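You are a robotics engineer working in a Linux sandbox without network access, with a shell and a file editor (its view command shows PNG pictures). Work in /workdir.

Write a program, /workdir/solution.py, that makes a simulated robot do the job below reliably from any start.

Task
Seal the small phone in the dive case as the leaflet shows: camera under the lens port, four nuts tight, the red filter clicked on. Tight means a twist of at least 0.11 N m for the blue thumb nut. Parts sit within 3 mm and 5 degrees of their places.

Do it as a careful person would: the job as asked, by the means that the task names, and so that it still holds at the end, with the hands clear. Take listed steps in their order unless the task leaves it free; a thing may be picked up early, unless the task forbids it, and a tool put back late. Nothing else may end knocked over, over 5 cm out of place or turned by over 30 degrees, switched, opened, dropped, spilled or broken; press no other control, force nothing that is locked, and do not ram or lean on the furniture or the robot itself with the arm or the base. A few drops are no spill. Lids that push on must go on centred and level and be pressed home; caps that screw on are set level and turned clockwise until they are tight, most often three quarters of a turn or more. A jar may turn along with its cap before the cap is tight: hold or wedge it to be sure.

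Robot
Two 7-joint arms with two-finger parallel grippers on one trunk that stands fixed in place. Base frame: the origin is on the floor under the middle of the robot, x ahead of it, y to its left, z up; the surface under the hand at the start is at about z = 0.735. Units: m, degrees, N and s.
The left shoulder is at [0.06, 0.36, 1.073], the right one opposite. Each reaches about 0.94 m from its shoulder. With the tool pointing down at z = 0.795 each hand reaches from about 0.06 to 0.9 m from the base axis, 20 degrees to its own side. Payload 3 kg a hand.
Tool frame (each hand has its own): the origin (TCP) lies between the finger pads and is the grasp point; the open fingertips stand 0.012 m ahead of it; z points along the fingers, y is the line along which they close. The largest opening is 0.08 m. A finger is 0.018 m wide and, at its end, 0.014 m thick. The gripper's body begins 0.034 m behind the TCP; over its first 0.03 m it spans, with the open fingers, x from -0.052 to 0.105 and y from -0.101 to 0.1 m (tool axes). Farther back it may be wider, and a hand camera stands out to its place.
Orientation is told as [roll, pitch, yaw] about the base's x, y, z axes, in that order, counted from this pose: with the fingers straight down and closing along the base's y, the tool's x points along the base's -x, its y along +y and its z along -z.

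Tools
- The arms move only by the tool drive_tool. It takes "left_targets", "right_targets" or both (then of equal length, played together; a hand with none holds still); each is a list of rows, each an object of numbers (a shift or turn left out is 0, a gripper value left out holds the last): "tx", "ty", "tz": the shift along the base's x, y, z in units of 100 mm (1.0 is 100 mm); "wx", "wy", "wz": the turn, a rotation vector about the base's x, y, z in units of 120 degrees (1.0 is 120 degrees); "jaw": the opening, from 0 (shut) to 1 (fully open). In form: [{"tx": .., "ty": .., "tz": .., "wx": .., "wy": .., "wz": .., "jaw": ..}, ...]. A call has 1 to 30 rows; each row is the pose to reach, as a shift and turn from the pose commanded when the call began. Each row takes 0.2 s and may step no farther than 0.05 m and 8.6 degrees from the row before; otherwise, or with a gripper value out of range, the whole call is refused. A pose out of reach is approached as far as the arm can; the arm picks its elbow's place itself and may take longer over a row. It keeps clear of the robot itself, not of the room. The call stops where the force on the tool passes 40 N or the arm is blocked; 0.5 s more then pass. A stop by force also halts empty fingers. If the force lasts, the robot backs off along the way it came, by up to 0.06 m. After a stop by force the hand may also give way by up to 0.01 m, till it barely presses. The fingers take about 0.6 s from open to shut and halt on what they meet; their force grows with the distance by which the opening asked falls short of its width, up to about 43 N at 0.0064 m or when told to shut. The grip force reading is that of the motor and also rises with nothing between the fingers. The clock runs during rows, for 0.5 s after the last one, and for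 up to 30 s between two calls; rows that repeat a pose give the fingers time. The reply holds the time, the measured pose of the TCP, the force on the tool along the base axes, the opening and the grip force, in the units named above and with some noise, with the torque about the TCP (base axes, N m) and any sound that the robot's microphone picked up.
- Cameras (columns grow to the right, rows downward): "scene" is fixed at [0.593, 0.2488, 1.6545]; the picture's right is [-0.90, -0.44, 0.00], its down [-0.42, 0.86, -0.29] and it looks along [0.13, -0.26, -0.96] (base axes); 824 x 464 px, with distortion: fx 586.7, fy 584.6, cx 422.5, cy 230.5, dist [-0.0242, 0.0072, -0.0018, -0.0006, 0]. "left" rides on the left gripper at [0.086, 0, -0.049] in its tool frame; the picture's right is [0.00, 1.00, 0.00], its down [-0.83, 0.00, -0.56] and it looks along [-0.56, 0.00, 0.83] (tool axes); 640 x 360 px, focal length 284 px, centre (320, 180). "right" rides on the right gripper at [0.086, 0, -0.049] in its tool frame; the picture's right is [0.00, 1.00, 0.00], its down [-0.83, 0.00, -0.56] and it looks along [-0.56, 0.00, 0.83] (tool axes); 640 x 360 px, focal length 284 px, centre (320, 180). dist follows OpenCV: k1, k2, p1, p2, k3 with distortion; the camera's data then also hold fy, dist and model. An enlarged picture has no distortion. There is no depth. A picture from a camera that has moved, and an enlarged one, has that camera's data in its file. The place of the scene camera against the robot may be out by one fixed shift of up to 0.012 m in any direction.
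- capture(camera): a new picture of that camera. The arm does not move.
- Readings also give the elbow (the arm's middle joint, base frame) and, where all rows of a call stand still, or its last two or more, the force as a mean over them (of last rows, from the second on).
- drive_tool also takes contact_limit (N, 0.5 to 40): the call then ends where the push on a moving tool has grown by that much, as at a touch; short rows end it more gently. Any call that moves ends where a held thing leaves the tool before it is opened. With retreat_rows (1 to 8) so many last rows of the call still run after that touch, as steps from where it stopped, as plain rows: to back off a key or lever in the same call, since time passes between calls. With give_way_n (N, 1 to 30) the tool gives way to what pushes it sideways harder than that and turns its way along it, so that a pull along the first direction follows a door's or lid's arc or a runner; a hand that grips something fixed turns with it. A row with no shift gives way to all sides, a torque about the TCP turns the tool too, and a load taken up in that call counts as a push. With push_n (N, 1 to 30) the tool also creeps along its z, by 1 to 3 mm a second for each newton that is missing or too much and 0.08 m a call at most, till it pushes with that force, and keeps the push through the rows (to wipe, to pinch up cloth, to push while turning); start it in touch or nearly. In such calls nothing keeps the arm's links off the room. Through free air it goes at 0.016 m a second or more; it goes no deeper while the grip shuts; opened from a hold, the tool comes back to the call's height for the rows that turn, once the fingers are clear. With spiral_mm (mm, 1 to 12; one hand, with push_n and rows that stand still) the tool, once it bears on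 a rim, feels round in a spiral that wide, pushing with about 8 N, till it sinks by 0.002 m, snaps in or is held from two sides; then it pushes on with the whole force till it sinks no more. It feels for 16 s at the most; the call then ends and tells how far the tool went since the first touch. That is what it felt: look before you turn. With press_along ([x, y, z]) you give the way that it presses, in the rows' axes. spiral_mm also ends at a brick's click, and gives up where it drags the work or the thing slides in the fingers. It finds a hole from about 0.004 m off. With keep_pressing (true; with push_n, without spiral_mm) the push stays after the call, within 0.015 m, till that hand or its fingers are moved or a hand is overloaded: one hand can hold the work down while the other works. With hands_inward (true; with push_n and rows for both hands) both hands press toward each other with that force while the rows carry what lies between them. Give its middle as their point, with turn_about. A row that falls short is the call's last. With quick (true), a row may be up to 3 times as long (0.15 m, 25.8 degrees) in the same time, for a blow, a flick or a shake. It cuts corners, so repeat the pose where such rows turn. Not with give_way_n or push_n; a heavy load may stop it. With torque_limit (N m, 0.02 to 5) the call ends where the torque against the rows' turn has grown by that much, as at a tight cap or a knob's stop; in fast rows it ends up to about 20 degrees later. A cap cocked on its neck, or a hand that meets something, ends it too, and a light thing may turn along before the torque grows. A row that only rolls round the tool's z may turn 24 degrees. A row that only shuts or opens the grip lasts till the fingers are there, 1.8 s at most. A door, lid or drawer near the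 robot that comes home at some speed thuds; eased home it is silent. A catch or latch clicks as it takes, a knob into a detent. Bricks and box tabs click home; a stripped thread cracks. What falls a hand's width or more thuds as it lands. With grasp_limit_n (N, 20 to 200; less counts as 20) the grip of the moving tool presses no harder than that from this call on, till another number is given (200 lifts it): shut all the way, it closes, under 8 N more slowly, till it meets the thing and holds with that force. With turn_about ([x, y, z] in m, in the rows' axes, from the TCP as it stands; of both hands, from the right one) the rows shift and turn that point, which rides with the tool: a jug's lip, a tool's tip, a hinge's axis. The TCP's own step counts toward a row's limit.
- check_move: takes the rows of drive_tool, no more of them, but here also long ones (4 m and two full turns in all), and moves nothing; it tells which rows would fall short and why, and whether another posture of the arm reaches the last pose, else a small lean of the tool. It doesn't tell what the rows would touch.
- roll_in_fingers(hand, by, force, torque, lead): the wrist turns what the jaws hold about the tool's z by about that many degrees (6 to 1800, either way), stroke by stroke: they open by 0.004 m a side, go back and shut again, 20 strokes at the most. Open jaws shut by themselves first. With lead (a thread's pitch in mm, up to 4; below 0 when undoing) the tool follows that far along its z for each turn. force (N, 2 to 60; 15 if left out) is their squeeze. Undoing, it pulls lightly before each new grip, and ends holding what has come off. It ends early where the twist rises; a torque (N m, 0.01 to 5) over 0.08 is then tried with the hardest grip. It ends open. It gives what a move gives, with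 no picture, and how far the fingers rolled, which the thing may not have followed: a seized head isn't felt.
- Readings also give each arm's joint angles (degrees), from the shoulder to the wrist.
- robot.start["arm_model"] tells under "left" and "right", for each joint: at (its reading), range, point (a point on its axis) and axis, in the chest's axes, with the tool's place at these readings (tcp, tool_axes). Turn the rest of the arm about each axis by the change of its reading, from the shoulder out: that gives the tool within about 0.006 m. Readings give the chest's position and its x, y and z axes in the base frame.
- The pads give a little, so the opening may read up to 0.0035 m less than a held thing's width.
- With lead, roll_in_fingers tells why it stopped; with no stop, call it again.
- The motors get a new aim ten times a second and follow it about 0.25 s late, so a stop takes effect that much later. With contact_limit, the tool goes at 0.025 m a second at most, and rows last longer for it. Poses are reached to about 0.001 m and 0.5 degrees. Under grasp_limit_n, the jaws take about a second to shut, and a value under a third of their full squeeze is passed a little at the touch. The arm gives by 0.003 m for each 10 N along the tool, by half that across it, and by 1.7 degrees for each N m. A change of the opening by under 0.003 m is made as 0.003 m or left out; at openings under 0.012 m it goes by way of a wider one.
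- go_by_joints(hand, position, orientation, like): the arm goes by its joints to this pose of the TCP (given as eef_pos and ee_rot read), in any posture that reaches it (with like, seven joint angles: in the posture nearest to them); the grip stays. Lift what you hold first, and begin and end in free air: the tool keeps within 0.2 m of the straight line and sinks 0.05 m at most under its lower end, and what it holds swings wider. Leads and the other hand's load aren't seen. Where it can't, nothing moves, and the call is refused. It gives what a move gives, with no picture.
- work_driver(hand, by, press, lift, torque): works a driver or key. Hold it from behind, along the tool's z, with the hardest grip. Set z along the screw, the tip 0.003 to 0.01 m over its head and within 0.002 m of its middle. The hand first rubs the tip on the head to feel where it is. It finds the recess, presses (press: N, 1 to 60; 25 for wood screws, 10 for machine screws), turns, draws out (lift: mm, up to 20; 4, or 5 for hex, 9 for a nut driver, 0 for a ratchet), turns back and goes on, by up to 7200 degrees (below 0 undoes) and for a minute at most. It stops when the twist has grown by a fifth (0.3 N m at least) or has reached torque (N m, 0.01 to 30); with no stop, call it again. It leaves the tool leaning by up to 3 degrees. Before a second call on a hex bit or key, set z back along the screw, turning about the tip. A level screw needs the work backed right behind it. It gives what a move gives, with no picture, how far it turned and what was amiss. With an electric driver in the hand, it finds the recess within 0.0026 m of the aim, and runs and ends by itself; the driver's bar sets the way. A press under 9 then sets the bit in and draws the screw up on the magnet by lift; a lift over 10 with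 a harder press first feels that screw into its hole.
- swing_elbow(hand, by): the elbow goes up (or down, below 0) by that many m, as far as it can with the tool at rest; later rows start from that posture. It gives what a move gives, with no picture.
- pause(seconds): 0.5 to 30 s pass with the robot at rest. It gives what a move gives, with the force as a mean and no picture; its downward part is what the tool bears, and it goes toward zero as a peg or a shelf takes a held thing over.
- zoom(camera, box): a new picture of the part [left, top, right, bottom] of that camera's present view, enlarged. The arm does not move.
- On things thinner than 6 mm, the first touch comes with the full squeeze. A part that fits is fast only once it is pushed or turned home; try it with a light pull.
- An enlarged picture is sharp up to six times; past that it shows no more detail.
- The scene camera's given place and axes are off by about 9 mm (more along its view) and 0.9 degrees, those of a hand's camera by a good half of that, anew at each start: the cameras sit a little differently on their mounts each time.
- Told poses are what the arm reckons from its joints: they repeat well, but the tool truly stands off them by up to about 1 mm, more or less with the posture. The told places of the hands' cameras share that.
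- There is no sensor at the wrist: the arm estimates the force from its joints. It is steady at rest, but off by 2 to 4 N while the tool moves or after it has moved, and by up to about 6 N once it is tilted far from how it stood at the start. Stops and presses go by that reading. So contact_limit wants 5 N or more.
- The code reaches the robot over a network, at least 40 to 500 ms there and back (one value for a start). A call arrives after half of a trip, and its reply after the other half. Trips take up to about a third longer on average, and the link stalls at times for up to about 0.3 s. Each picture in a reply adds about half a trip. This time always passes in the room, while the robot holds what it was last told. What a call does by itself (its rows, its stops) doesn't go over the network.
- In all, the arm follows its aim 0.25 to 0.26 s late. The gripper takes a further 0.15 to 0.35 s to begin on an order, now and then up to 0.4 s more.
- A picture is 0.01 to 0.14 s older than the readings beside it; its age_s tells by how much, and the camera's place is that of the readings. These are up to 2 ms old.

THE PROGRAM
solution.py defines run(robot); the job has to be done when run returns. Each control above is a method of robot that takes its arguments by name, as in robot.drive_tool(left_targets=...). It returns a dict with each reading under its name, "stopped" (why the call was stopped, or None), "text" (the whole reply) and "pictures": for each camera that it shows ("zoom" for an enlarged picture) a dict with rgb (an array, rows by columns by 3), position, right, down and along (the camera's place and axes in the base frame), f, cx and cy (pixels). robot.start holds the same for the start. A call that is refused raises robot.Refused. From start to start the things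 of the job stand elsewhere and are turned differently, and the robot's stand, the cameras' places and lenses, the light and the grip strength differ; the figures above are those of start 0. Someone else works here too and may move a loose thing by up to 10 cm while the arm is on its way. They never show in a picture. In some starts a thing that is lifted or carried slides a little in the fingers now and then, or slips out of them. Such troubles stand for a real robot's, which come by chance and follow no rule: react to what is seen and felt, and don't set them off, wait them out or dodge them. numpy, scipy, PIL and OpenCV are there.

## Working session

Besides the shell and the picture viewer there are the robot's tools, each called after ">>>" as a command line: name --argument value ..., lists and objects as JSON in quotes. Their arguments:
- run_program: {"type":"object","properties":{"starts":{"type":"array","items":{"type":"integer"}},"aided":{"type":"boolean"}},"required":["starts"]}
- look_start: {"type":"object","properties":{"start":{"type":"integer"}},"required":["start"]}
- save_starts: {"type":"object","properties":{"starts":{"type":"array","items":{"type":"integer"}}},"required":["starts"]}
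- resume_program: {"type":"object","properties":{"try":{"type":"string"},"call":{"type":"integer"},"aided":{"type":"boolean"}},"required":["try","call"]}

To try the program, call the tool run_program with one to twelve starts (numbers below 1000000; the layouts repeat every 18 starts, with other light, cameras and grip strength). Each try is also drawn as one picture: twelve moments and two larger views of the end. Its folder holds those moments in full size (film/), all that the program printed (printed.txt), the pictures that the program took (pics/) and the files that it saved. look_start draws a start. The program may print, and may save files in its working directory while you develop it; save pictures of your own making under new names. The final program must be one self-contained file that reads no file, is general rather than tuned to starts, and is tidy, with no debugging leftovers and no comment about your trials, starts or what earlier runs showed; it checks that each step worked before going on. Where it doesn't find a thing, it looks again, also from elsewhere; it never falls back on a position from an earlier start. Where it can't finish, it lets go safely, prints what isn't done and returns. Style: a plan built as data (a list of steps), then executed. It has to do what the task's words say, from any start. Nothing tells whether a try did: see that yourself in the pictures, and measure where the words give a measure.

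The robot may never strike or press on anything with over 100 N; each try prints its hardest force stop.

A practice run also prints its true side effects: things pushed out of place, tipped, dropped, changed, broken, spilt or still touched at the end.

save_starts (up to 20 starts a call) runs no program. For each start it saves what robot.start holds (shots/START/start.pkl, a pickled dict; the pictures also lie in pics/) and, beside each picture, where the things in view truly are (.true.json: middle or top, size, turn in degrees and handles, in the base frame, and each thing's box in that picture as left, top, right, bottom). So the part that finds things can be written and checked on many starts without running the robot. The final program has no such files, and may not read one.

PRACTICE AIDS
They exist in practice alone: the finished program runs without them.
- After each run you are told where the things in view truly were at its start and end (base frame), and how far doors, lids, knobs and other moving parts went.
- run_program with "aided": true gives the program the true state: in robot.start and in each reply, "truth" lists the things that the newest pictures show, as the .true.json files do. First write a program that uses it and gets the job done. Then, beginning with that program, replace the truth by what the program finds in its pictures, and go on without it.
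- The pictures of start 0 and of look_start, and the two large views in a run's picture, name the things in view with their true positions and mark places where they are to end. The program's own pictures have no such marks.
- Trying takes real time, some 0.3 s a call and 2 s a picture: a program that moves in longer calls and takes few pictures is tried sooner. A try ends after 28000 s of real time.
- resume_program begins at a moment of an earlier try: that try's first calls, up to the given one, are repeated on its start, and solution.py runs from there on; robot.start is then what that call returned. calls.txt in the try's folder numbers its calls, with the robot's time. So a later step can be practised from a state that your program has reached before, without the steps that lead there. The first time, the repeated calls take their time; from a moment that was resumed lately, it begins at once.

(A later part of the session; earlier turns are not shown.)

View /workdir/w/v.png

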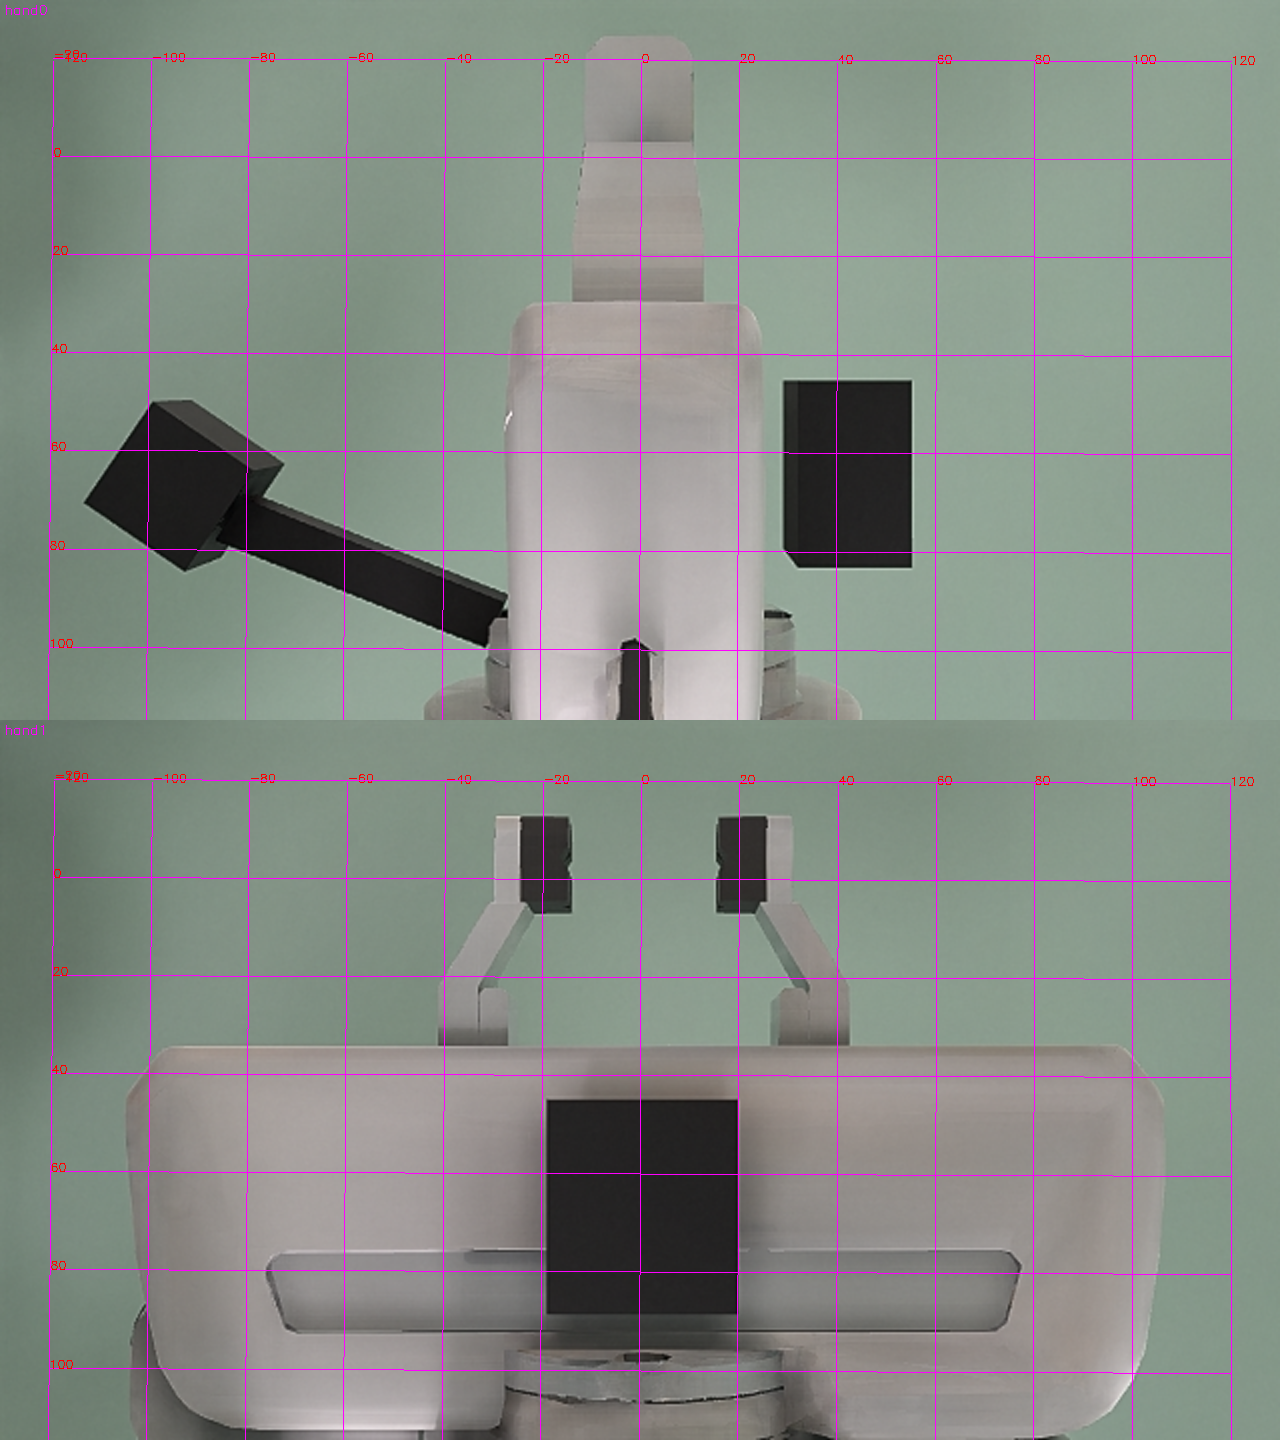

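```bash
cd /workdir; ls; ls src w runs; wc -l src/*.py; cat src/a_geo.py src/b_shapes.py
```

```text
pics
runs
shots
solution.py
src
start0
w
runs:
002_start0
003_start7
004_start7
005_start17
006_start0
007_start0
008_start12
009_start7

src:
a_geo.py
b_shapes.py
c_vision.py
d_arm.py

w:
ba.py
dev.py
e1.py
fh.pkl
fh.py
fh0.png
fh1.png
fh2.png
fh2.py
fh3.png
fh4.png
fh5.png
fh6.png
fk.py
fl.py
fl0.png
fl1.png
fl2.png
fl2.py
fl3.png
fl4.png
fl5.png
fl6.png
fl7.png
fp0.png
fp1.png
fp2.png
fp3.png
hand0.png
hand1.png
hand2.png
lib0.py
m0.png
m1.png
m2.png
mont.py
off.py
off2.py
offl.py
r2.py
tile.py
top.py
v.png
   98 src/a_geo.py
   51 src/b_shapes.py
  191 src/c_vision.py
  126 src/d_arm.py
  466 total
"""Seal a small phone in its dive case: phone, lid, four thumb nuts, red filter.

Lengths are in metres and poses are 4 x 4 matrices in the base frame. The shapes of the parts are
given in millimetres: x runs toward the camera end and z up.
"""
import itertools

import cv2
import numpy as np
from scipy.ndimage import gaussian_filter1d
from scipy.spatial.transform import Rotation

MM = 1e-3
DEG = np.pi / 180
UP = np.array([0.0, 0.0, 1.0])


# ---------------------------------------------------------------------------------- geometry

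def unit(v):
    return v / max(np.linalg.norm(v), 1e-12)


def dist(a, b):
    return float(np.linalg.norm(np.subtract(a, b)))


def wrap(degrees):
    return (degrees + 180) % 360 - 180


def turn(rotvec):
    return Rotation.from_rotvec(rotvec).as_matrix()


def rotvec(R):
    return Rotation.from_matrix(R).as_rotvec()


def pose(p=(0, 0, 0), R=None):
    T = np.eye(4)
    T[:3, 3] = p
    if R is not None:
        T[:3, :3] = R
    return T


def level(p, yaw=0.0):
    return pose(p, turn(UP * yaw * DEG))


def inverse(T):
    return pose(-T[:3, :3].T @ T[:3, 3], T[:3, :3].T)


def place(T, points):
    return np.asarray(points) @ T[:3, :3].T + T[:3, 3]


def nudged(T, x):
    """T shifted by x[:3] and turned by x[3:], both in its own axes."""
    return T @ pose(x[:3], turn(x[3:6]))


def shifted(T, shift):
    return pose(T[:3, 3] + shift, T[:3, :3])


def yaw_of(T):
    return float(np.arctan2(T[1, 0], T[0, 0]) / DEG)


def angle(a, b):
    return float(np.arccos(np.clip(unit(a) @ unit(b), -1, 1)) / DEG)


def tilt_of(T):
    return angle(T[:3, 2], UP)


def swing(a, b):
    """The smallest rotation that takes direction a to direction b."""
    return turn(unit(np.cross(a, b)) * angle(a, b) * DEG)


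def solve(residuals, spread, scale, start=None, rounds=4):
    """Robust least squares. Each unknown is drawn toward 0 and may stray by about its spread."""
    x = np.zeros(len(spread)) if start is None else start.copy()
    stiffness = 1 / np.square(spread)
    for _ in range(rounds):
        r = residuals(x) / scale
        J = np.stack([(residuals(x + d) / scale - r) / 1e-6 for d in 1e-6 * np.eye(len(x))], 1)
        w = 1 / (1 + r * r)
        x -= np.linalg.solve(J.T @ (w[:, None] * J) + np.diag(stiffness),
                             J.T @ (w * r) + stiffness * x)
    return x


# ------------------------------------------------------------------------------------ shapes

def disc(radius, z, x=0.0, y=0.0, corners=36):
    t = np.arange(corners) * 2 * np.pi / corners
    return np.c_[x + radius * np.cos(t), y + radius * np.sin(t), np.full(corners, z)] * MM


def plate(length, width, radius, z, x=0.0):
    """A rectangle with rounded corners."""
    return np.array([(x + a * (length / 2 - radius + radius * np.cos(t)),
                      b * (width / 2 - radius + radius * np.sin(t)), z)
                     for a in (1, -1) for b in (1, -1) for t in np.linspace(0, np.pi / 2, 6)]) * MM


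def stack(*rings):
    return np.vstack(rings)


def knob(radius, height, bevel, flutes):
    """A fluted cylinder about its own middle."""
    return stack(*[disc(r, s * z, corners=flutes) for s in (1, -1)
                   for r, z in ((radius, height / 2 - bevel), (radius - bevel, height / 2))])


# An edge is the outline of a convex shape: (corners, colour, contrast). The colour grows (RISES)
# or fades (FALLS) outward across the outline, or the outline is a dark LINE.
RISES, FALLS, LINE = 1, -1, 0
CASE_BODY = stack(plate(166, 100, 11.4, 1), plate(166, 100, 11.4, 15))
CASE_EDGES = {
    "body": (CASE_BODY, "yellow", FALLS),
    "gasket": (plate(129, 95.1, 8.1, 16), "light", LINE),
    "window": (plate(81.7, 51.5, 3.9, 4.1, x=-14.15), "yellow", RISES),
    "dot": (disc(6.5, 4.1, x=46.85), "yellow", RISES),
}
PHONE_BODY = stack(plate(118, 56, 8, 0), plate(118, 56, 8, 9))
PHONE_EDGES = {
    "back": (plate(114.8, 52.8, 6.5, 9), "teal", FALLS),
    "lens": (disc(7.2, 9.1, x=44), "teal", RISES),
}
LID_PLATE = stack(plate(166, 100, 11, 0), plate(166, 100, 11, 5))
LID_HANDLE = stack(plate(50, 15, 2, 6), plate(50, 15, 2, 16.5), plate(47.5, 12.5, 1, 18)) - [12 * MM, 0, 0]
LID_PORT = stack(disc(14, 5, x=44), disc(14, 16, x=44))
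LID_EDGES = {
    "handle": (LID_HANDLE, "yellow", FALLS),
    "port": (LID_PORT, "light", RISES),
    "bore": (disc(10.2, 16, x=44), "light", FALLS),
}
NUT_BODY = knob(9, 11, 0.8, 12)
FILTER_BODY = knob(17.5, 13, 0.8, 16)
```

```bash
cd /workdir; cat src/c_vision.py src/d_arm.py
```

```text
# ------------------------------------------------------------------------------------ vision

PICTURE = np.array([640, 360])
COLOURS = {
    "yellow": lambda r, g, b: np.minimum(r, g) - b,
    "teal": lambda r, g, b: np.minimum(g, b) - r - abs(g - b),
    "blue": lambda r, g, b: b - np.maximum(r, g),
    "red": lambda r, g, b: r - np.maximum(g, b) - abs(g - b),
}
VIVID = 0.09
FAN = np.array([[np.cos(t), np.sin(t)] for t in np.arange(72) * 5 * DEG])


class Shot:
    """A picture from a hand's camera, with the camera's place."""

    def __init__(self, picture, arm):
        self.rgb = picture["rgb"].astype(np.float32)
        self.f, self.centre = picture["f"], np.array([picture["cx"], picture["cy"]]) - 0.5
        axes = np.stack([picture[k] for k in ("right", "down", "along")], 1)
        self.told = pose(picture["position"], Rotation.from_matrix(axes).as_matrix())
        self.arm, self.tcp, self.gap = arm, arm.tcp, arm.gap
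        self.channels = {}

    @property
    def eye(self):
        return nudged(self.told, self.arm.mount)

    def project(self, points, eye=None):
        eye = self.eye if eye is None else eye
        d = (np.asarray(points) - eye[:3, 3]) @ eye[:3, :3]
        return d[..., :2] / np.maximum(d[..., 2:], 5 * MM) * self.f + self.centre

    def rays(self, pixels):
        flat = (np.asarray(pixels, float) - self.centre) / self.f
        return np.concatenate([flat, np.ones_like(flat[..., :1])], -1) @ self.eye[:3, :3].T

    def on_height(self, pixels, z):
        """Where the pixels' rays meet the level plane at z."""
        origin, d = self.eye[:3, 3], self.rays(pixels)
        return origin + d * (z - origin[2]) / np.minimum(d[..., 2:], -0.02)

    def channel(self, colour):
        if colour not in self.channels:
            total = self.rgb.sum(2) + 60
            self.channels[colour] = (np.log(total) / 3 if colour == "light" else
                                     COLOURS[colour](*self.rgb.transpose(2, 0, 1)) / total)
        return self.channels[colour]

    def cover(self, points):
        """The mask of a convex shape."""
        mask = np.zeros(self.rgb.shape[:2], np.uint8)
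        corners = np.clip(self.project(points), -2e4, 2e4).round().astype(np.int32)
        return cv2.fillConvexPoly(mask, cv2.convexHull(corners), 1)

    def blind(self):
        """The mask of the fingers and of the picture's border."""
        mask = np.ones(self.rgb.shape[:2], np.uint8)
        mask[3:-3, 3:-3] = 0
        for finger in fingers(self.gap):
            mask |= self.cover(place(self.tcp, finger))
        return mask


def fingers(gap):
    """The corners of both fingers in the tool frame."""
    corners = np.array([(x * half, y, z) for z, half, thick in ((12, 9, 14), (-8, 9, 16), (-34, 11, 27))
                        for x in (1, -1) for y in (0, thick)]) * MM + [0, gap / 2, 0]
    return corners, corners * [1, -1, 1]


def sample(image, pixels, outside=0.0):
    pixels = pixels.astype(np.float32)
    return cv2.remap(image, pixels[..., 0], pixels[..., 1], cv2.INTER_LINEAR, borderValue=outside)


def outline(shot, T, corners, eye):
    """Points along a convex shape's outline in a picture, and the outward normals there."""
    u = shot.project(place(T, corners), eye)
    a = cv2.convexHull(u.astype(np.float32), returnPoints=False)[:, 0]
    b = np.roll(a, -1)
    length = np.maximum(np.linalg.norm(u[b] - u[a], axis=1), 1e-9)
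    run = np.r_[0, np.cumsum(length)]
    s = np.linspace(0, run[-1], int(np.clip(run[-1] / 7, 16, 200)), endpoint=False)
    k = np.searchsorted(run, s, "right") - 1
    t = ((s - run[k]) / length[k])[:, None]
    normals = (u[b] - u[a])[k][:, ::-1] * [1, -1] / length[k, None]
    normals *= np.sign(((u[a][k] - u.mean(0)) * normals).sum(1))[:, None]
    return corners[a[k]] * (1 - t) + corners[b[k]] * t, normals


def find_edge(image, pixels, normals, reach, contrast):
    """How far along each normal the strongest edge lies, and whether there is one."""
    s = np.arange(-reach - 6, reach + 6.1, 0.5)
    line = pixels[:, None] + s[None, :, None] * normals[:, None]
    aside = normals[:, None, ::-1] * [1.5, -1.5]
    profile = sum(sample(image, line + k * aside, np.nan) for k in (-1, 0, 1)) / 3
    if contrast == LINE:
        response = 12 * gaussian_filter1d(profile, 3, axis=1, order=2, truncate=3.5)
    else:
        response = 5 * contrast * gaussian_filter1d(profile, 2, axis=1, order=1)
    response, s = np.nan_to_num(response[:, 11:-11]), s[11:-11]
    i = response[:, 1:-1].argmax(1) + 1
    a, b, c = (response[np.arange(len(i)), i + k] for k in (-1, 0, 1))
    offset = s[i] + 0.5 * np.clip(0.5 * (a - c) / np.minimum(a - 2 * b + c, -1e-9), -1, 1)
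    return offset, (b >= a) & (b >= c) & (b > 0.02)


def fit_edges(shots, edges, T, spread, reaches, mount_spread=None):
    """Fits a shape's edges to the pictures, searching within each of reaches in turn.

    Gives the pose and the share of each edge that was found where the pose puts it. With
    mount_spread, the mount of the camera that took the pictures is corrected as well.
    """
    mount = shots[0].arm.mount
    spread = spread if mount_spread is None else np.r_[spread, mount_spread]
    blind = [shot.blind() for shot in shots]

    def eyes(x):
        return [shot.eye if len(x) == 6 else nudged(shot.told, mount + x[6:]) for shot in shots]

    def residuals(x):
        at, eye = nudged(T, x), eyes(x)
        return np.concatenate([((shots[i].project(place(at, points), eye[i]) - seen) * normals).sum(1)
                               for i, points, seen, normals in matches])

    x = np.zeros(len(spread))
    for reach in reaches:
        at, matches, names, expected, scales = nudged(T, x), [], [], dict.fromkeys(edges, 0), []
        for i, (shot, eye) in enumerate(zip(shots, eyes(x))):
            for name, (corners, colour, contrast) in edges.items():
                points, normals = outline(shot, at, corners, eye)
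                pixels = shot.project(place(at, points), eye)
                span = int(np.clip(reach * shot.f / dist(eye[:3, 3], place(at, corners.mean(0))), 3, 80))
                offset, found = find_edge(shot.channel(colour), pixels, normals, span, contrast)
                visible = sample(blind[i], pixels[None], 1)[0] == 0
                found &= visible
                matches.append((i, points[found], (pixels + offset[:, None] * normals)[found], normals[found]))
                names += [name] * found.sum()
                scales += [max(0.7, span / 6)] * found.sum()
                expected[name] += visible.sum()
        if len(names) < 15:
            return T, dict.fromkeys(edges, 0.0)
        x = solve(residuals, spread, np.array(scales), x)
    close = np.array(names)[abs(residuals(x)) < 2.5 * np.array(scales)]
    if mount_spread is not None:
        shots[0].arm.mount = mount + x[6:]
    return nudged(T, x), {name: (close == name).sum() / max(expected[name], 12) for name in edges}


def blobs(shot, colour, join=1):
    """The pixels of each patch of a colour; patches up to join pixels apart count as one."""
    mask = cv2.morphologyEx((shot.channel(colour) > VIVID).astype(np.uint8), cv2.MORPH_OPEN, np.ones((2, 2)),
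                            anchor=(0, 0))
    mask = ((shot.channel(colour) > VIVID) & (cv2.dilate(mask, np.ones((3, 3))) > 0)).astype(np.uint8)
    count, labels = cv2.connectedComponents(cv2.dilate(mask, np.ones((join | 1, join | 1))))
    labels *= mask
    return [np.argwhere(labels == k)[:, ::-1].astype(float) for k in range(1, count)]


def silhouette(shot, colour, corners):
    """How far the coloured patch at a shape's expected place extends in each direction of FAN.

    Gives those extents and which of them are not cut off by a finger or the border, or None.
    """
    expected = shot.cover(corners)
    patches = [(expected[p[:, 1].astype(int), p[:, 0].astype(int)].sum(), p) for p in blobs(shot, colour, 3)]
    overlap, pixels = max(patches, key=lambda patch: patch[0], default=(0, None))
    if overlap < max(20, 0.05 * expected.sum()):
        return None
    hull = cv2.convexHull(pixels.astype(np.float32))[:, 0]
    along = hull @ FAN.T
    free = sample(shot.blind(), (hull[along.argmax(0)] + 2 * FAN)[None], 1)[0] == 0
    return along.max(0), free


def fit_silhouettes(views, corners, T, spread):
    """Fits a convex shape to (shot, silhouette) pairs; gives the pose and the mean misfit in metres."""
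    def residuals(x):
        points = place(nudged(T, x), corners)
        return np.concatenate([((shot.project(points, eye) @ FAN.T).max(0) - extent)[free] * size
                               for shot, eye, extent, free, size in data])

    data = [(shot, shot.eye, extent, free, dist(shot.eye[:3, 3], T[:3, 3]) / shot.f)
            for shot, (extent, free) in views]
    x = None
    for scale in (2 * MM, 0.5 * MM, 0.15 * MM):
        x = solve(residuals, spread, scale, x, 3)
    return nudged(T, x), float(np.minimum(abs(residuals(x)), 1.5 * MM).mean())


# -------------------------------------------------------------------------------------- arms

TOOL_DOWN = np.diag([-1.0, 1.0, -1.0])
CAMERA = pose([0.086, 0, -0.049], np.array([[0, -0.8264, -0.5631], [1, 0, 0], [0, -0.5631, 0.8264]]))
FOCAL = 283.9
WIDEST = 80 * MM
TIP = 12 * MM


def tool(p, yaw=0.0, lean=(0, 0, 0)):
    """A tool pose: fingers down, turned by yaw degrees, then leaned by a rotation vector."""
    return pose(p, turn(lean) @ turn(UP * yaw * DEG) @ TOOL_DOWN)


class Arm:
    """One arm with its camera. aim is the pose last commanded, mount the camera's mounting error."""

    def __init__(self, link, side):
        self.link, self.side = link, side
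        self.sign = 1 if side == "left" else -1
        self.shoulder = np.add(link.readings["chest position"], link.robot.start["arm_model"][side]["point"][0])
        self.aim = self.tcp
        self.mount = np.zeros(6)

    def reading(self, name):
        return np.array(self.link.readings[f"{self.side}_{name}"])

    @property
    def tcp(self):
        R = Rotation.from_euler("xyz", self.reading("ee_rot"), degrees=True).as_matrix()
        return pose(self.reading("eef_pos"), R @ TOOL_DOWN)

    @property
    def gap(self):
        return float(self.reading("finger_gap"))

    def bearing(self, p):
        return float(np.arctan2(p[1] - self.shoulder[1], p[0] - self.shoulder[0]) / DEG)

    def attitude(self, T):
        """The lean of a tool pose and its yaw, counted the way round that the wrist can take."""
        lean = swing(-UP, T[:3, 2])
        middle = self.bearing(T[:3, 3]) - 45 * self.sign
        return rotvec(lean), middle + wrap(yaw_of(lean.T @ T[:3, :3] @ TOOL_DOWN) - middle)

    def twist(self, T):
        """How far the wrist is turned from the middle of its range, in degrees."""
        return abs(self.attitude(T)[1] - self.bearing(T[:3, 3]) + 45 * self.sign)

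    def stretch(self, T):
        """The distance from the shoulder to the wrist at a tool pose."""
        v = place(T, [0, 0, -0.207]) - self.shoulder
        along = v @ T[:3, 2]
        return float(np.hypot(np.sqrt(max(v @ v - along ** 2, 0)) - 0.088, along))

    def path(self, start, goal, step, turn_step=8.0):
        """Evenly spaced poses from start to goal."""
        (lean0, yaw0), (lean1, yaw1) = self.attitude(start), self.attitude(goal)
        swept = dist(lean0, lean1) / DEG + abs(yaw1 - yaw0)
        count = int(max(dist(start[:3, 3], goal[:3, 3]) / step, swept / turn_step)) + 1
        return [tool(start[:3, 3] * (1 - t) + goal[:3, 3] * t, yaw0 * (1 - t) + yaw1 * t, lean0 * (1 - t) + lean1 * t)
                for t in np.arange(1, count + 1) / count]

    def rows(self, poses, gap=None):
        rows = []
        for T in poses:
            move = np.r_[(T[:3, 3] - self.aim[:3, 3]) * 10, rotvec(T[:3, :3] @ self.aim[:3, :3].T) / (120 * DEG)]
            rows.append(dict(zip(("tx", "ty", "tz", "wx", "wy", "wz"), move.tolist())))
            if gap is not None:
                rows[-1]["jaw"] = float(np.clip(gap / WIDEST, 0, 1))
        return {f"{self.side}_targets": rows}

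    def follow(self, poses, gap=None, **options):
        """Drives through the poses; gives why the arm stopped short, or None."""
        for k in range(0, len(poses), 20):
            part = poses[k:k + 20]
            reply = self.link.call("drive_tool", **self.rows(part, gap), **options)
            short = reply["stopped"] or ("out of reach" if "out of reach" in reply["text"] else None)
            self.aim = self.tcp if short or "push_n" in options else part[-1]
            if short:
                return short
        return None

    def move(self, *goals, step=25 * MM, turn_step=8.0, gap=None, **options):
        poses = [self.aim]
        for goal in goals:
            poses += self.path(poses[-1], goal, step, turn_step)
        return self.follow(poses[1:] + poses[-1:], gap, **options)

    def settle(self, goal):
        """Moves to a near pose and trims the aim if the tool comes to rest too far off it."""
        stopped = self.move(goal, step=8 * MM)
        error = goal[:3, 3] - self.tcp[:3, 3]
        if not stopped and np.linalg.norm(error[:2]) > 0.6 * MM:
            stopped = self.move(shifted(goal, 0.7 * error))
        return stopped

    def jaws(self, gap, **options):
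        return self.follow([self.aim] * 2, gap, **options)

    def look(self, points=None, margin=1.15):
        """A picture, enlarged to take in just the points if there are any."""
        if points is not None:
            d = place(inverse(nudged(self.tcp @ CAMERA, self.mount)), points)
            u = np.clip(d[:, :2] / np.maximum(d[:, 2:], 5 * MM) * FOCAL + PICTURE / 2, 0, PICTURE)
            size = PICTURE * np.clip((np.ptp(u, axis=0) * margin / PICTURE).max(), 1 / 6, 1)
            if size[0] < 0.9 * PICTURE[0]:
                corner = np.clip((u.min(0) + u.max(0) - size) / 2, 0, PICTURE - size)
                reply = self.link.call("zoom", camera=self.side, box=np.r_[corner, corner + size].tolist())
                return Shot(reply["pictures"]["zoom"], self)
        return Shot(self.link.call("capture", camera=self.side)["pictures"][self.side], self)


class Link:
    """The robot and its newest readings."""

    def __init__(self, robot):
        self.robot, self.readings = robot, robot.start

    def call(self, control, **arguments):
        reply = getattr(self.robot, control)(**arguments)
        if "left_eef_pos" in reply:
            self.readings = reply
        return reply
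```

```bash
cd /workdir; cat w/dev.py w/e1.py w/offl.py w/tile.py; cat runs/009_start7/printed.txt | head -80
```

```text
# ---- dev helpers
import pickle
def say(tag,a,out=None):
    r=a.link.readings; h=a.side
    extra=[l for l in r['text'].split('\n') if not l.startswith(('left_','right_','time_s','chest')) and 'allow a turn' not in l]
    print(tag,r['time_s'],r[h+'_eef_pos'],r[h+'_ee_rot'],'F',r[h+'_ft_force'],'M',r[h+'_moment'],'gap',r[h+'_finger_gap'],r[h+'_grip_force'],extra or '')
def truth(link,name,cam='scene',near=None,show=True):
    out=link.call('capture',camera=cam)
    ts=[t for t in out['truth'] if name in t['name']]
    if near is not None: ts=sorted(ts,key=lambda t:dist(t['centre'][:2],near[:2]))[:1]
    if show:
        for t in ts: print('    true',t['name'],t['centre'],t['yaw'],t['tilt'],t['foot_top_z'],{k:v for k,v in t.items() if k not in('name','centre','yaw','tilt','foot_top_z','size','box')} or '')
    return ts
def show(T): return f'{(T[:3,3]*1e3).round(2)} yaw {yaw_of(T):.2f} tilt {tilt_of(T):.2f}'
def sc(s): return {k:round(float(v),2) for k,v in s.items()}
def draw(name,shot,T,edges):
    im=np.ascontiguousarray(shot.rgb[:,:,::-1].astype(np.uint8))
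    for e in (edges.values() if isinstance(edges,dict) else [(edges,)]):
        P,_=outline(shot,T,e[0],shot.eye)
        for q in np.clip(shot.project(place(T,P)),-1000,2000): cv2.circle(im,tuple(np.round(q*8).astype(int).tolist()),8,(255,0,255),-1,cv2.LINE_AA,3)
    cv2.imwrite(name+'.png',im)
def keep(name,shots):
    pickle.dump([dict(rgb=s.rgb.astype(np.uint8),f=s.f,cx=s.centre[0],cy=s.centre[1],position=s.told[:3,3],right=s.told[:3,0],down=s.told[:3,1],along=s.told[:3,2],mount=s.arm.mount,tcp=s.tcp,gap=s.gap) for s in shots],open(name+'.pkl','wb'))
def viewpose(X,d,yaw,pitch=0,off=25):
    T=tool([0,0,0],yaw,turn(UP*yaw*DEG)@[0,pitch*DEG,0])
    ray=np.array([-np.sin(off*DEG),0,np.cos(off*DEG)])
    return shifted(T,np.array(X)-place(T,CAMERA[:3,3]+d*ray))
FREE=np.array([.02]*3+[.2]*3)
def run(robot):
    link=Link(robot); L,R=Arm(link,'left'),Arm(link,'right')
    T={t['name']:t for t in robot.start['truth']}
    t=T['dive housing']; H=nudged(level([*t['centre'][:2],0.741],t['yaw']+90),[.0075,0,0,0,0,0])
    R.move(tool([0.4,-0.36,1.05],0))
    G=H@tool([-0.0725,0,0.022],-90)
    L.move(shifted(G,UP*.05),gap=.036); L.move(G,contact_limit=10); L.jaws(0); L.move(shifted(G,UP*.035),step=.008)
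    W=level([0.42,0,0.735],0); G2=W@inverse(H)@G
    L.move(shifted(G2,UP*.04),step=.015); L.move(shifted(G2,-UP*.004),contact_limit=6); L.jaws(.036); L.move(shifted(G2,UP*.08))
    for a in (L,R):
        shots=[]
        for yaw,pitch,d in ((0,10,.2),(-90,15,.16),(-90,-15,.22),(-180,0,.2),(-45,-20,.17)):
            a.move(viewpose(W[:3,3]+[0,0,.012],d,yaw*a.sign,pitch,28)); say('view',a)
            shots.append(a.look(place(W,CASE_BODY),1.2))
        Wa,s=fit_edges(shots,CASE_EDGES,W,FREE,[10*MM,6*MM,3*MM,1.5*MM,.8*MM,.5*MM],np.array([.005]*3+[.01]*3))
        print(a.side,show(Wa),sc(s),(a.mount[:3]*1e3).round(2),(a.mount[3:]/DEG).round(2))
        for i,sh in enumerate(shots):
            Wi,s=fit_edges([sh],CASE_EDGES,Wa,FREE,[1*MM,.5*MM]); print('   ',show(Wi),sc(s)); draw(f'c{a.side}{i}',sh,Wa,CASE_EDGES)
        t=T['small teal phone' if a is L else 'clear housing lid']; X=level([*t['centre'][:2],0.741],t['yaw']+90); shots=[]
        E,B=(PHONE_EDGES,PHONE_BODY) if a is L else (LID_EDGES,LID_PLATE)
        for yaw,pitch,d in ((0,10,.17),(-90,10,.16),(-90,-15,.18),(-150,-10,.18)):
            a.move(viewpose(X[:3,3],d,yaw*a.sign,pitch,28)); shots.append(a.look(place(X,B),1.2))
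            if a is R: shots.append(a.look(place(X,stack(LID_HANDLE,LID_PORT)),1.2))
        X,s=fit_edges(shots,E,X,FREE,[5*MM,3*MM,1.5*MM,.8*MM,.5*MM]); print(show(X),sc(s),t); keep('obj'+a.side,shots)
        if a is L:
            for nm,P,B,col in (('nut',[0.533,0.072,0.7465],NUT_BODY,'blue'),('filter',[0.524,0.163,0.7475],FILTER_BODY,'red')):
                shots=[]
                for yaw,pitch,d in ((0,0,.15),(-90,-15,.16),(-150,-20,.16)):
                    a.move(viewpose(P,d,yaw,pitch,34)); shots.append(a.look(B+P,1.5))
                keep(nm,shots)
                vs=[(sh,silhouette(sh,col,B+P)) for sh in shots]
                for ph in (0,10,20):
                    X,m=fit_silhouettes(vs,B,level(P,ph),FREE); print(nm,show(X),m*1e3)
        a.move(tool([0.4,0.36*a.sign,1.05],0))
    truth(link,'housing')
    R.move(tool([0.5,-0.1,0.95],0)); 
    for i,(yaw,g) in enumerate(((0,.08),(90,.03),(135,.03))):
        R.move(tool([0.5,-0.1,0.95],yaw),gap=g)
        L.move(viewpose([0.5,-0.1,0.99],.3,-90,-55,34)); keep('hand%d'%i,[L.look(np.array([[.5+a,-.1,.99+b] for a in (-.13,.13) for b in (-.07,.07)]),1.0)]); print(R.tcp.round(4).tolist())
import glob,pickle
exec(''.join(open(f).read() for f in sorted(glob.glob('/workdir/src/[a-d]_*.py'))))
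exec(open('/workdir/w/dev.py').read())
np.set_printoptions(suppress=True)
class FA: pass
def shots_of(f):
    out=[]; 
    for v in pickle.load(open(f,'rb')):
        a=FA(); a.tcp,a.gap,a.mount=v['tcp'],v['gap'],v['mount']; v=dict(v,cx=v['cx']+.5,cy=v['cy']+.5); out.append(Shot(v,a))
    return out
import cv2,numpy as np,sys
n=int(sys.argv[1]); w=int(sys.argv[2]); fs=sys.argv[3:]
a=[cv2.imread(f) for f in fs]
h=max(int(x.shape[0]*w/x.shape[1]) for x in a)
b=[]
for x,f in zip(a,fs):
    y=cv2.resize(x,(w,int(x.shape[0]*w/x.shape[1])),interpolation=cv2.INTER_AREA); z=np.zeros((h,w,3),np.uint8); z[:y.shape[0]]=y
    cv2.putText(z,f.split('/')[-1][:-4],(4,14),0,0.45,(255,0,255),1); b.append(z)
while len(b)%n: b.append(np.zeros_like(b[0]))
cv2.imwrite('/workdir/w/v.png',np.vstack([np.hstack(b[i:i+n]) for i in range(0,len(b),n)]))
view 24.8 [0.4344, -0.0003, 0.8738] [0.1, 9.9, 0.2] F [0.4, -1.0, 1.0] M [0.13, -0.07, -0.05] gap 0.0355 0.0 
view 28.6 [0.4198, -0.0341, 0.8333] [-0.1, 15.2, -90.2] F [0.0, -1.6, 2.5] M [0.19, 0.06, -0.08] gap 0.0355 0.1 
view 30.5 [0.4203, 0.0544, 0.8826] [0.0, -14.7, -90.0] F [0.8, -1.2, 1.4] M [0.31, 0.07, -0.24] gap 0.0355 0.0 
view 34.2 [0.4282, 0.0001, 0.8748] [-0.1, 0.2, -179.9] F [0.5, -0.1, 0.6] M [0.06, 0.09, 0.08] gap 0.0355 0.1 
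view 39.8 [0.4001, 0.0205, 0.844] [0.0, -20.0, -45.0] F [1.7, -1.0, 2.1] M [0.24, 0.2, -0.08] gap 0.0355 0.0 
left [4.1923e+02 2.0000e-01 7.3473e+02] yaw 0.61 tilt 0.21 {'body': 0.96, 'gasket': 1.0, 'window': 0.99, 'dot': 1.0} [2.61 1.06 5.28] [-0.26 -0.06 -0.06]
    [4.1910e+02 1.4000e-01 7.3476e+02] yaw 0.61 tilt 0.29 {'body': 0.99, 'gasket': 1.0, 'window': 1.0, 'dot': 1.0}
    [4.1924e+02 2.0000e-01 7.3479e+02] yaw 0.61 tilt 0.26 {'body': 0.95, 'gasket': 1.0, 'window': 1.0, 'dot': 1.0}
    [4.1931e+02 1.3000e-01 7.3464e+02] yaw 0.60 tilt 0.24 {'body': 0.95, 'gasket': 1.0, 'window': 0.95, 'dot': 1.0}
    [4.1905e+02 2.5000e-01 7.3491e+02] yaw 0.59 tilt 0.31 {'body': 1.0, 'gasket': 1.0, 'window': 0.98, 'dot': 1.0}
    [4.1933e+02 3.0000e-02 7.3444e+02] yaw 0.59 tilt 0.06 {'body': 0.96, 'gasket': 1.0, 'window': 1.0, 'dot': 1.0}
[680.33 141.55 740.73] yaw -178.55 tilt 0.31 {'back': 1.0, 'lens': 0.96} {'name': 'small teal phone', 'centre': [0.681, 0.141, 0.745], 'size': [0.056, 0.118, 0.009], 'yaw': 91.0, 'tilt': 0, 'foot_top_z': [0.741, 0.75]}
nut [532.2   71.91 746.13] yaw -6.37 tilt 0.96 0.08403291675725912
nut [532.18  71.91 746.12] yaw 11.38 tilt 1.40 0.12436352055329651
nut [532.19  71.91 746.12] yaw 22.63 tilt 0.96 0.08322311314829017
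filter [523.16 163.29 747.34] yaw 1.77 tilt 0.89 0.15314331052913038
filter [523.17 163.29 747.34] yaw 4.31 tilt 0.98 0.1556871149911454
filter [523.16 163.29 747.34] yaw 23.83 tilt 0.88 0.15384708625795032
view 87.9 [0.4344, 0.0011, 0.8739] [0.0, 10.0, 0.2] F [-0.8, -1.5, -1.1] M [0.21, -0.08, -0.04] gap 0.08 0.0 
view 91.6 [0.4206, 0.0344, 0.8328] [0.1, 15.2, 90.1] F [1.0, -0.8, -0.2] M [0.22, -0.04, -0.08] gap 0.08 0.0 
view 93.6 [0.4197, -0.0542, 0.8823] [-0.1, -14.8, 90.2] F [0.7, 1.1, -2.3] M [0.01, -0.06, 0.0] gap 0.08 0.0 
view 97.5 [0.4276, -0.0, 0.8744] [0.0, 0.1, -179.8] F [0.1, 0.1, 0.7] M [0.14, 0.03, -0.11] gap 0.08 0.2 
view 103.0 [0.3998, -0.0199, 0.8444] [-0.1, -19.9, 44.9] F [-0.3, -0.4, -0.3] M [0.05, -0.07, -0.05] gap 0.08 0.0 
right [4.2034e+02 6.6000e-01 7.3441e+02] yaw 0.25 tilt 0.04 {'body': 0.91, 'gasket': 1.0, 'window': 0.97, 'dot': 1.0} [ 1.25  0.92 -1.99] [-0.16 -0.47  0.18]
    [4.2039e+02 6.4000e-01 7.3449e+02] yaw 0.26 tilt 0.46 {'body': 0.98, 'gasket': 1.0, 'window': 1.0, 'dot': 1.0}
    [4.2037e+02 6.5000e-01 7.3439e+02] yaw 0.23 tilt 0.07 {'body': 0.95, 'gasket': 1.0, 'window': 0.97, 'dot': 1.0}
    [4.2029e+02 6.1000e-01 7.3441e+02] yaw 0.22 tilt 0.06 {'body': 0.94, 'gasket': 1.0, 'window': 0.94, 'dot': 1.0}
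    [4.2027e+02 6.7000e-01 7.3456e+02] yaw 0.32 tilt 0.25 {'body': 0.91, 'gasket': 1.0, 'window': 0.87, 'dot': 1.0}
    [420.38   0.83 734.31] yaw 0.22 tilt 0.22 {'body': 0.84, 'gasket': 0.99, 'window': 1.0, 'dot': 1.0}
[ 687.05 -205.76  740.27] yaw -123.39 tilt 0.61 {'handle': 0.78, 'port': 0.82, 'bore': 1.0} {'name': 'clear housing lid', 'centre': [0.686, -0.207, 0.75], 'size': [0.1, 0.166, 0.018], 'yaw': 147.0, 'tilt': 0, 'foot_top_z': [0.741, 0.759]}
    true dive housing [0.412, 0.0, 0.75] -90.0 0 [0.735, 0.765] 
    true clear housing lid [0.686, -0.207, 0.75] 147.0 0 [0.741, 0.759] 
[[-1.0, -0.0, 0.0017, 0.5], [0.0, 1.0, 0.0035, -0.0997], [-0.0017, 0.0035, -1.0, 0.9495], [0.0, 0.0, 0.0, 1.0]]
[[-0.0017, -1.0, -0.0, 0.5003], [-1.0, 0.0017, -0.0035, -0.0997], [0.0035, -0.0, -1.0, 0.9497], [0.0, 0.0, 0.0, 1.0]]
[[0.7083, -0.7059, -0.0, 0.5003], [-0.7059, -0.7083, 0.0025, -0.1002], [-0.0017, -0.0017, -1.0, 0.9496], [0.0, 0.0, 0.0, 1.0]]
```

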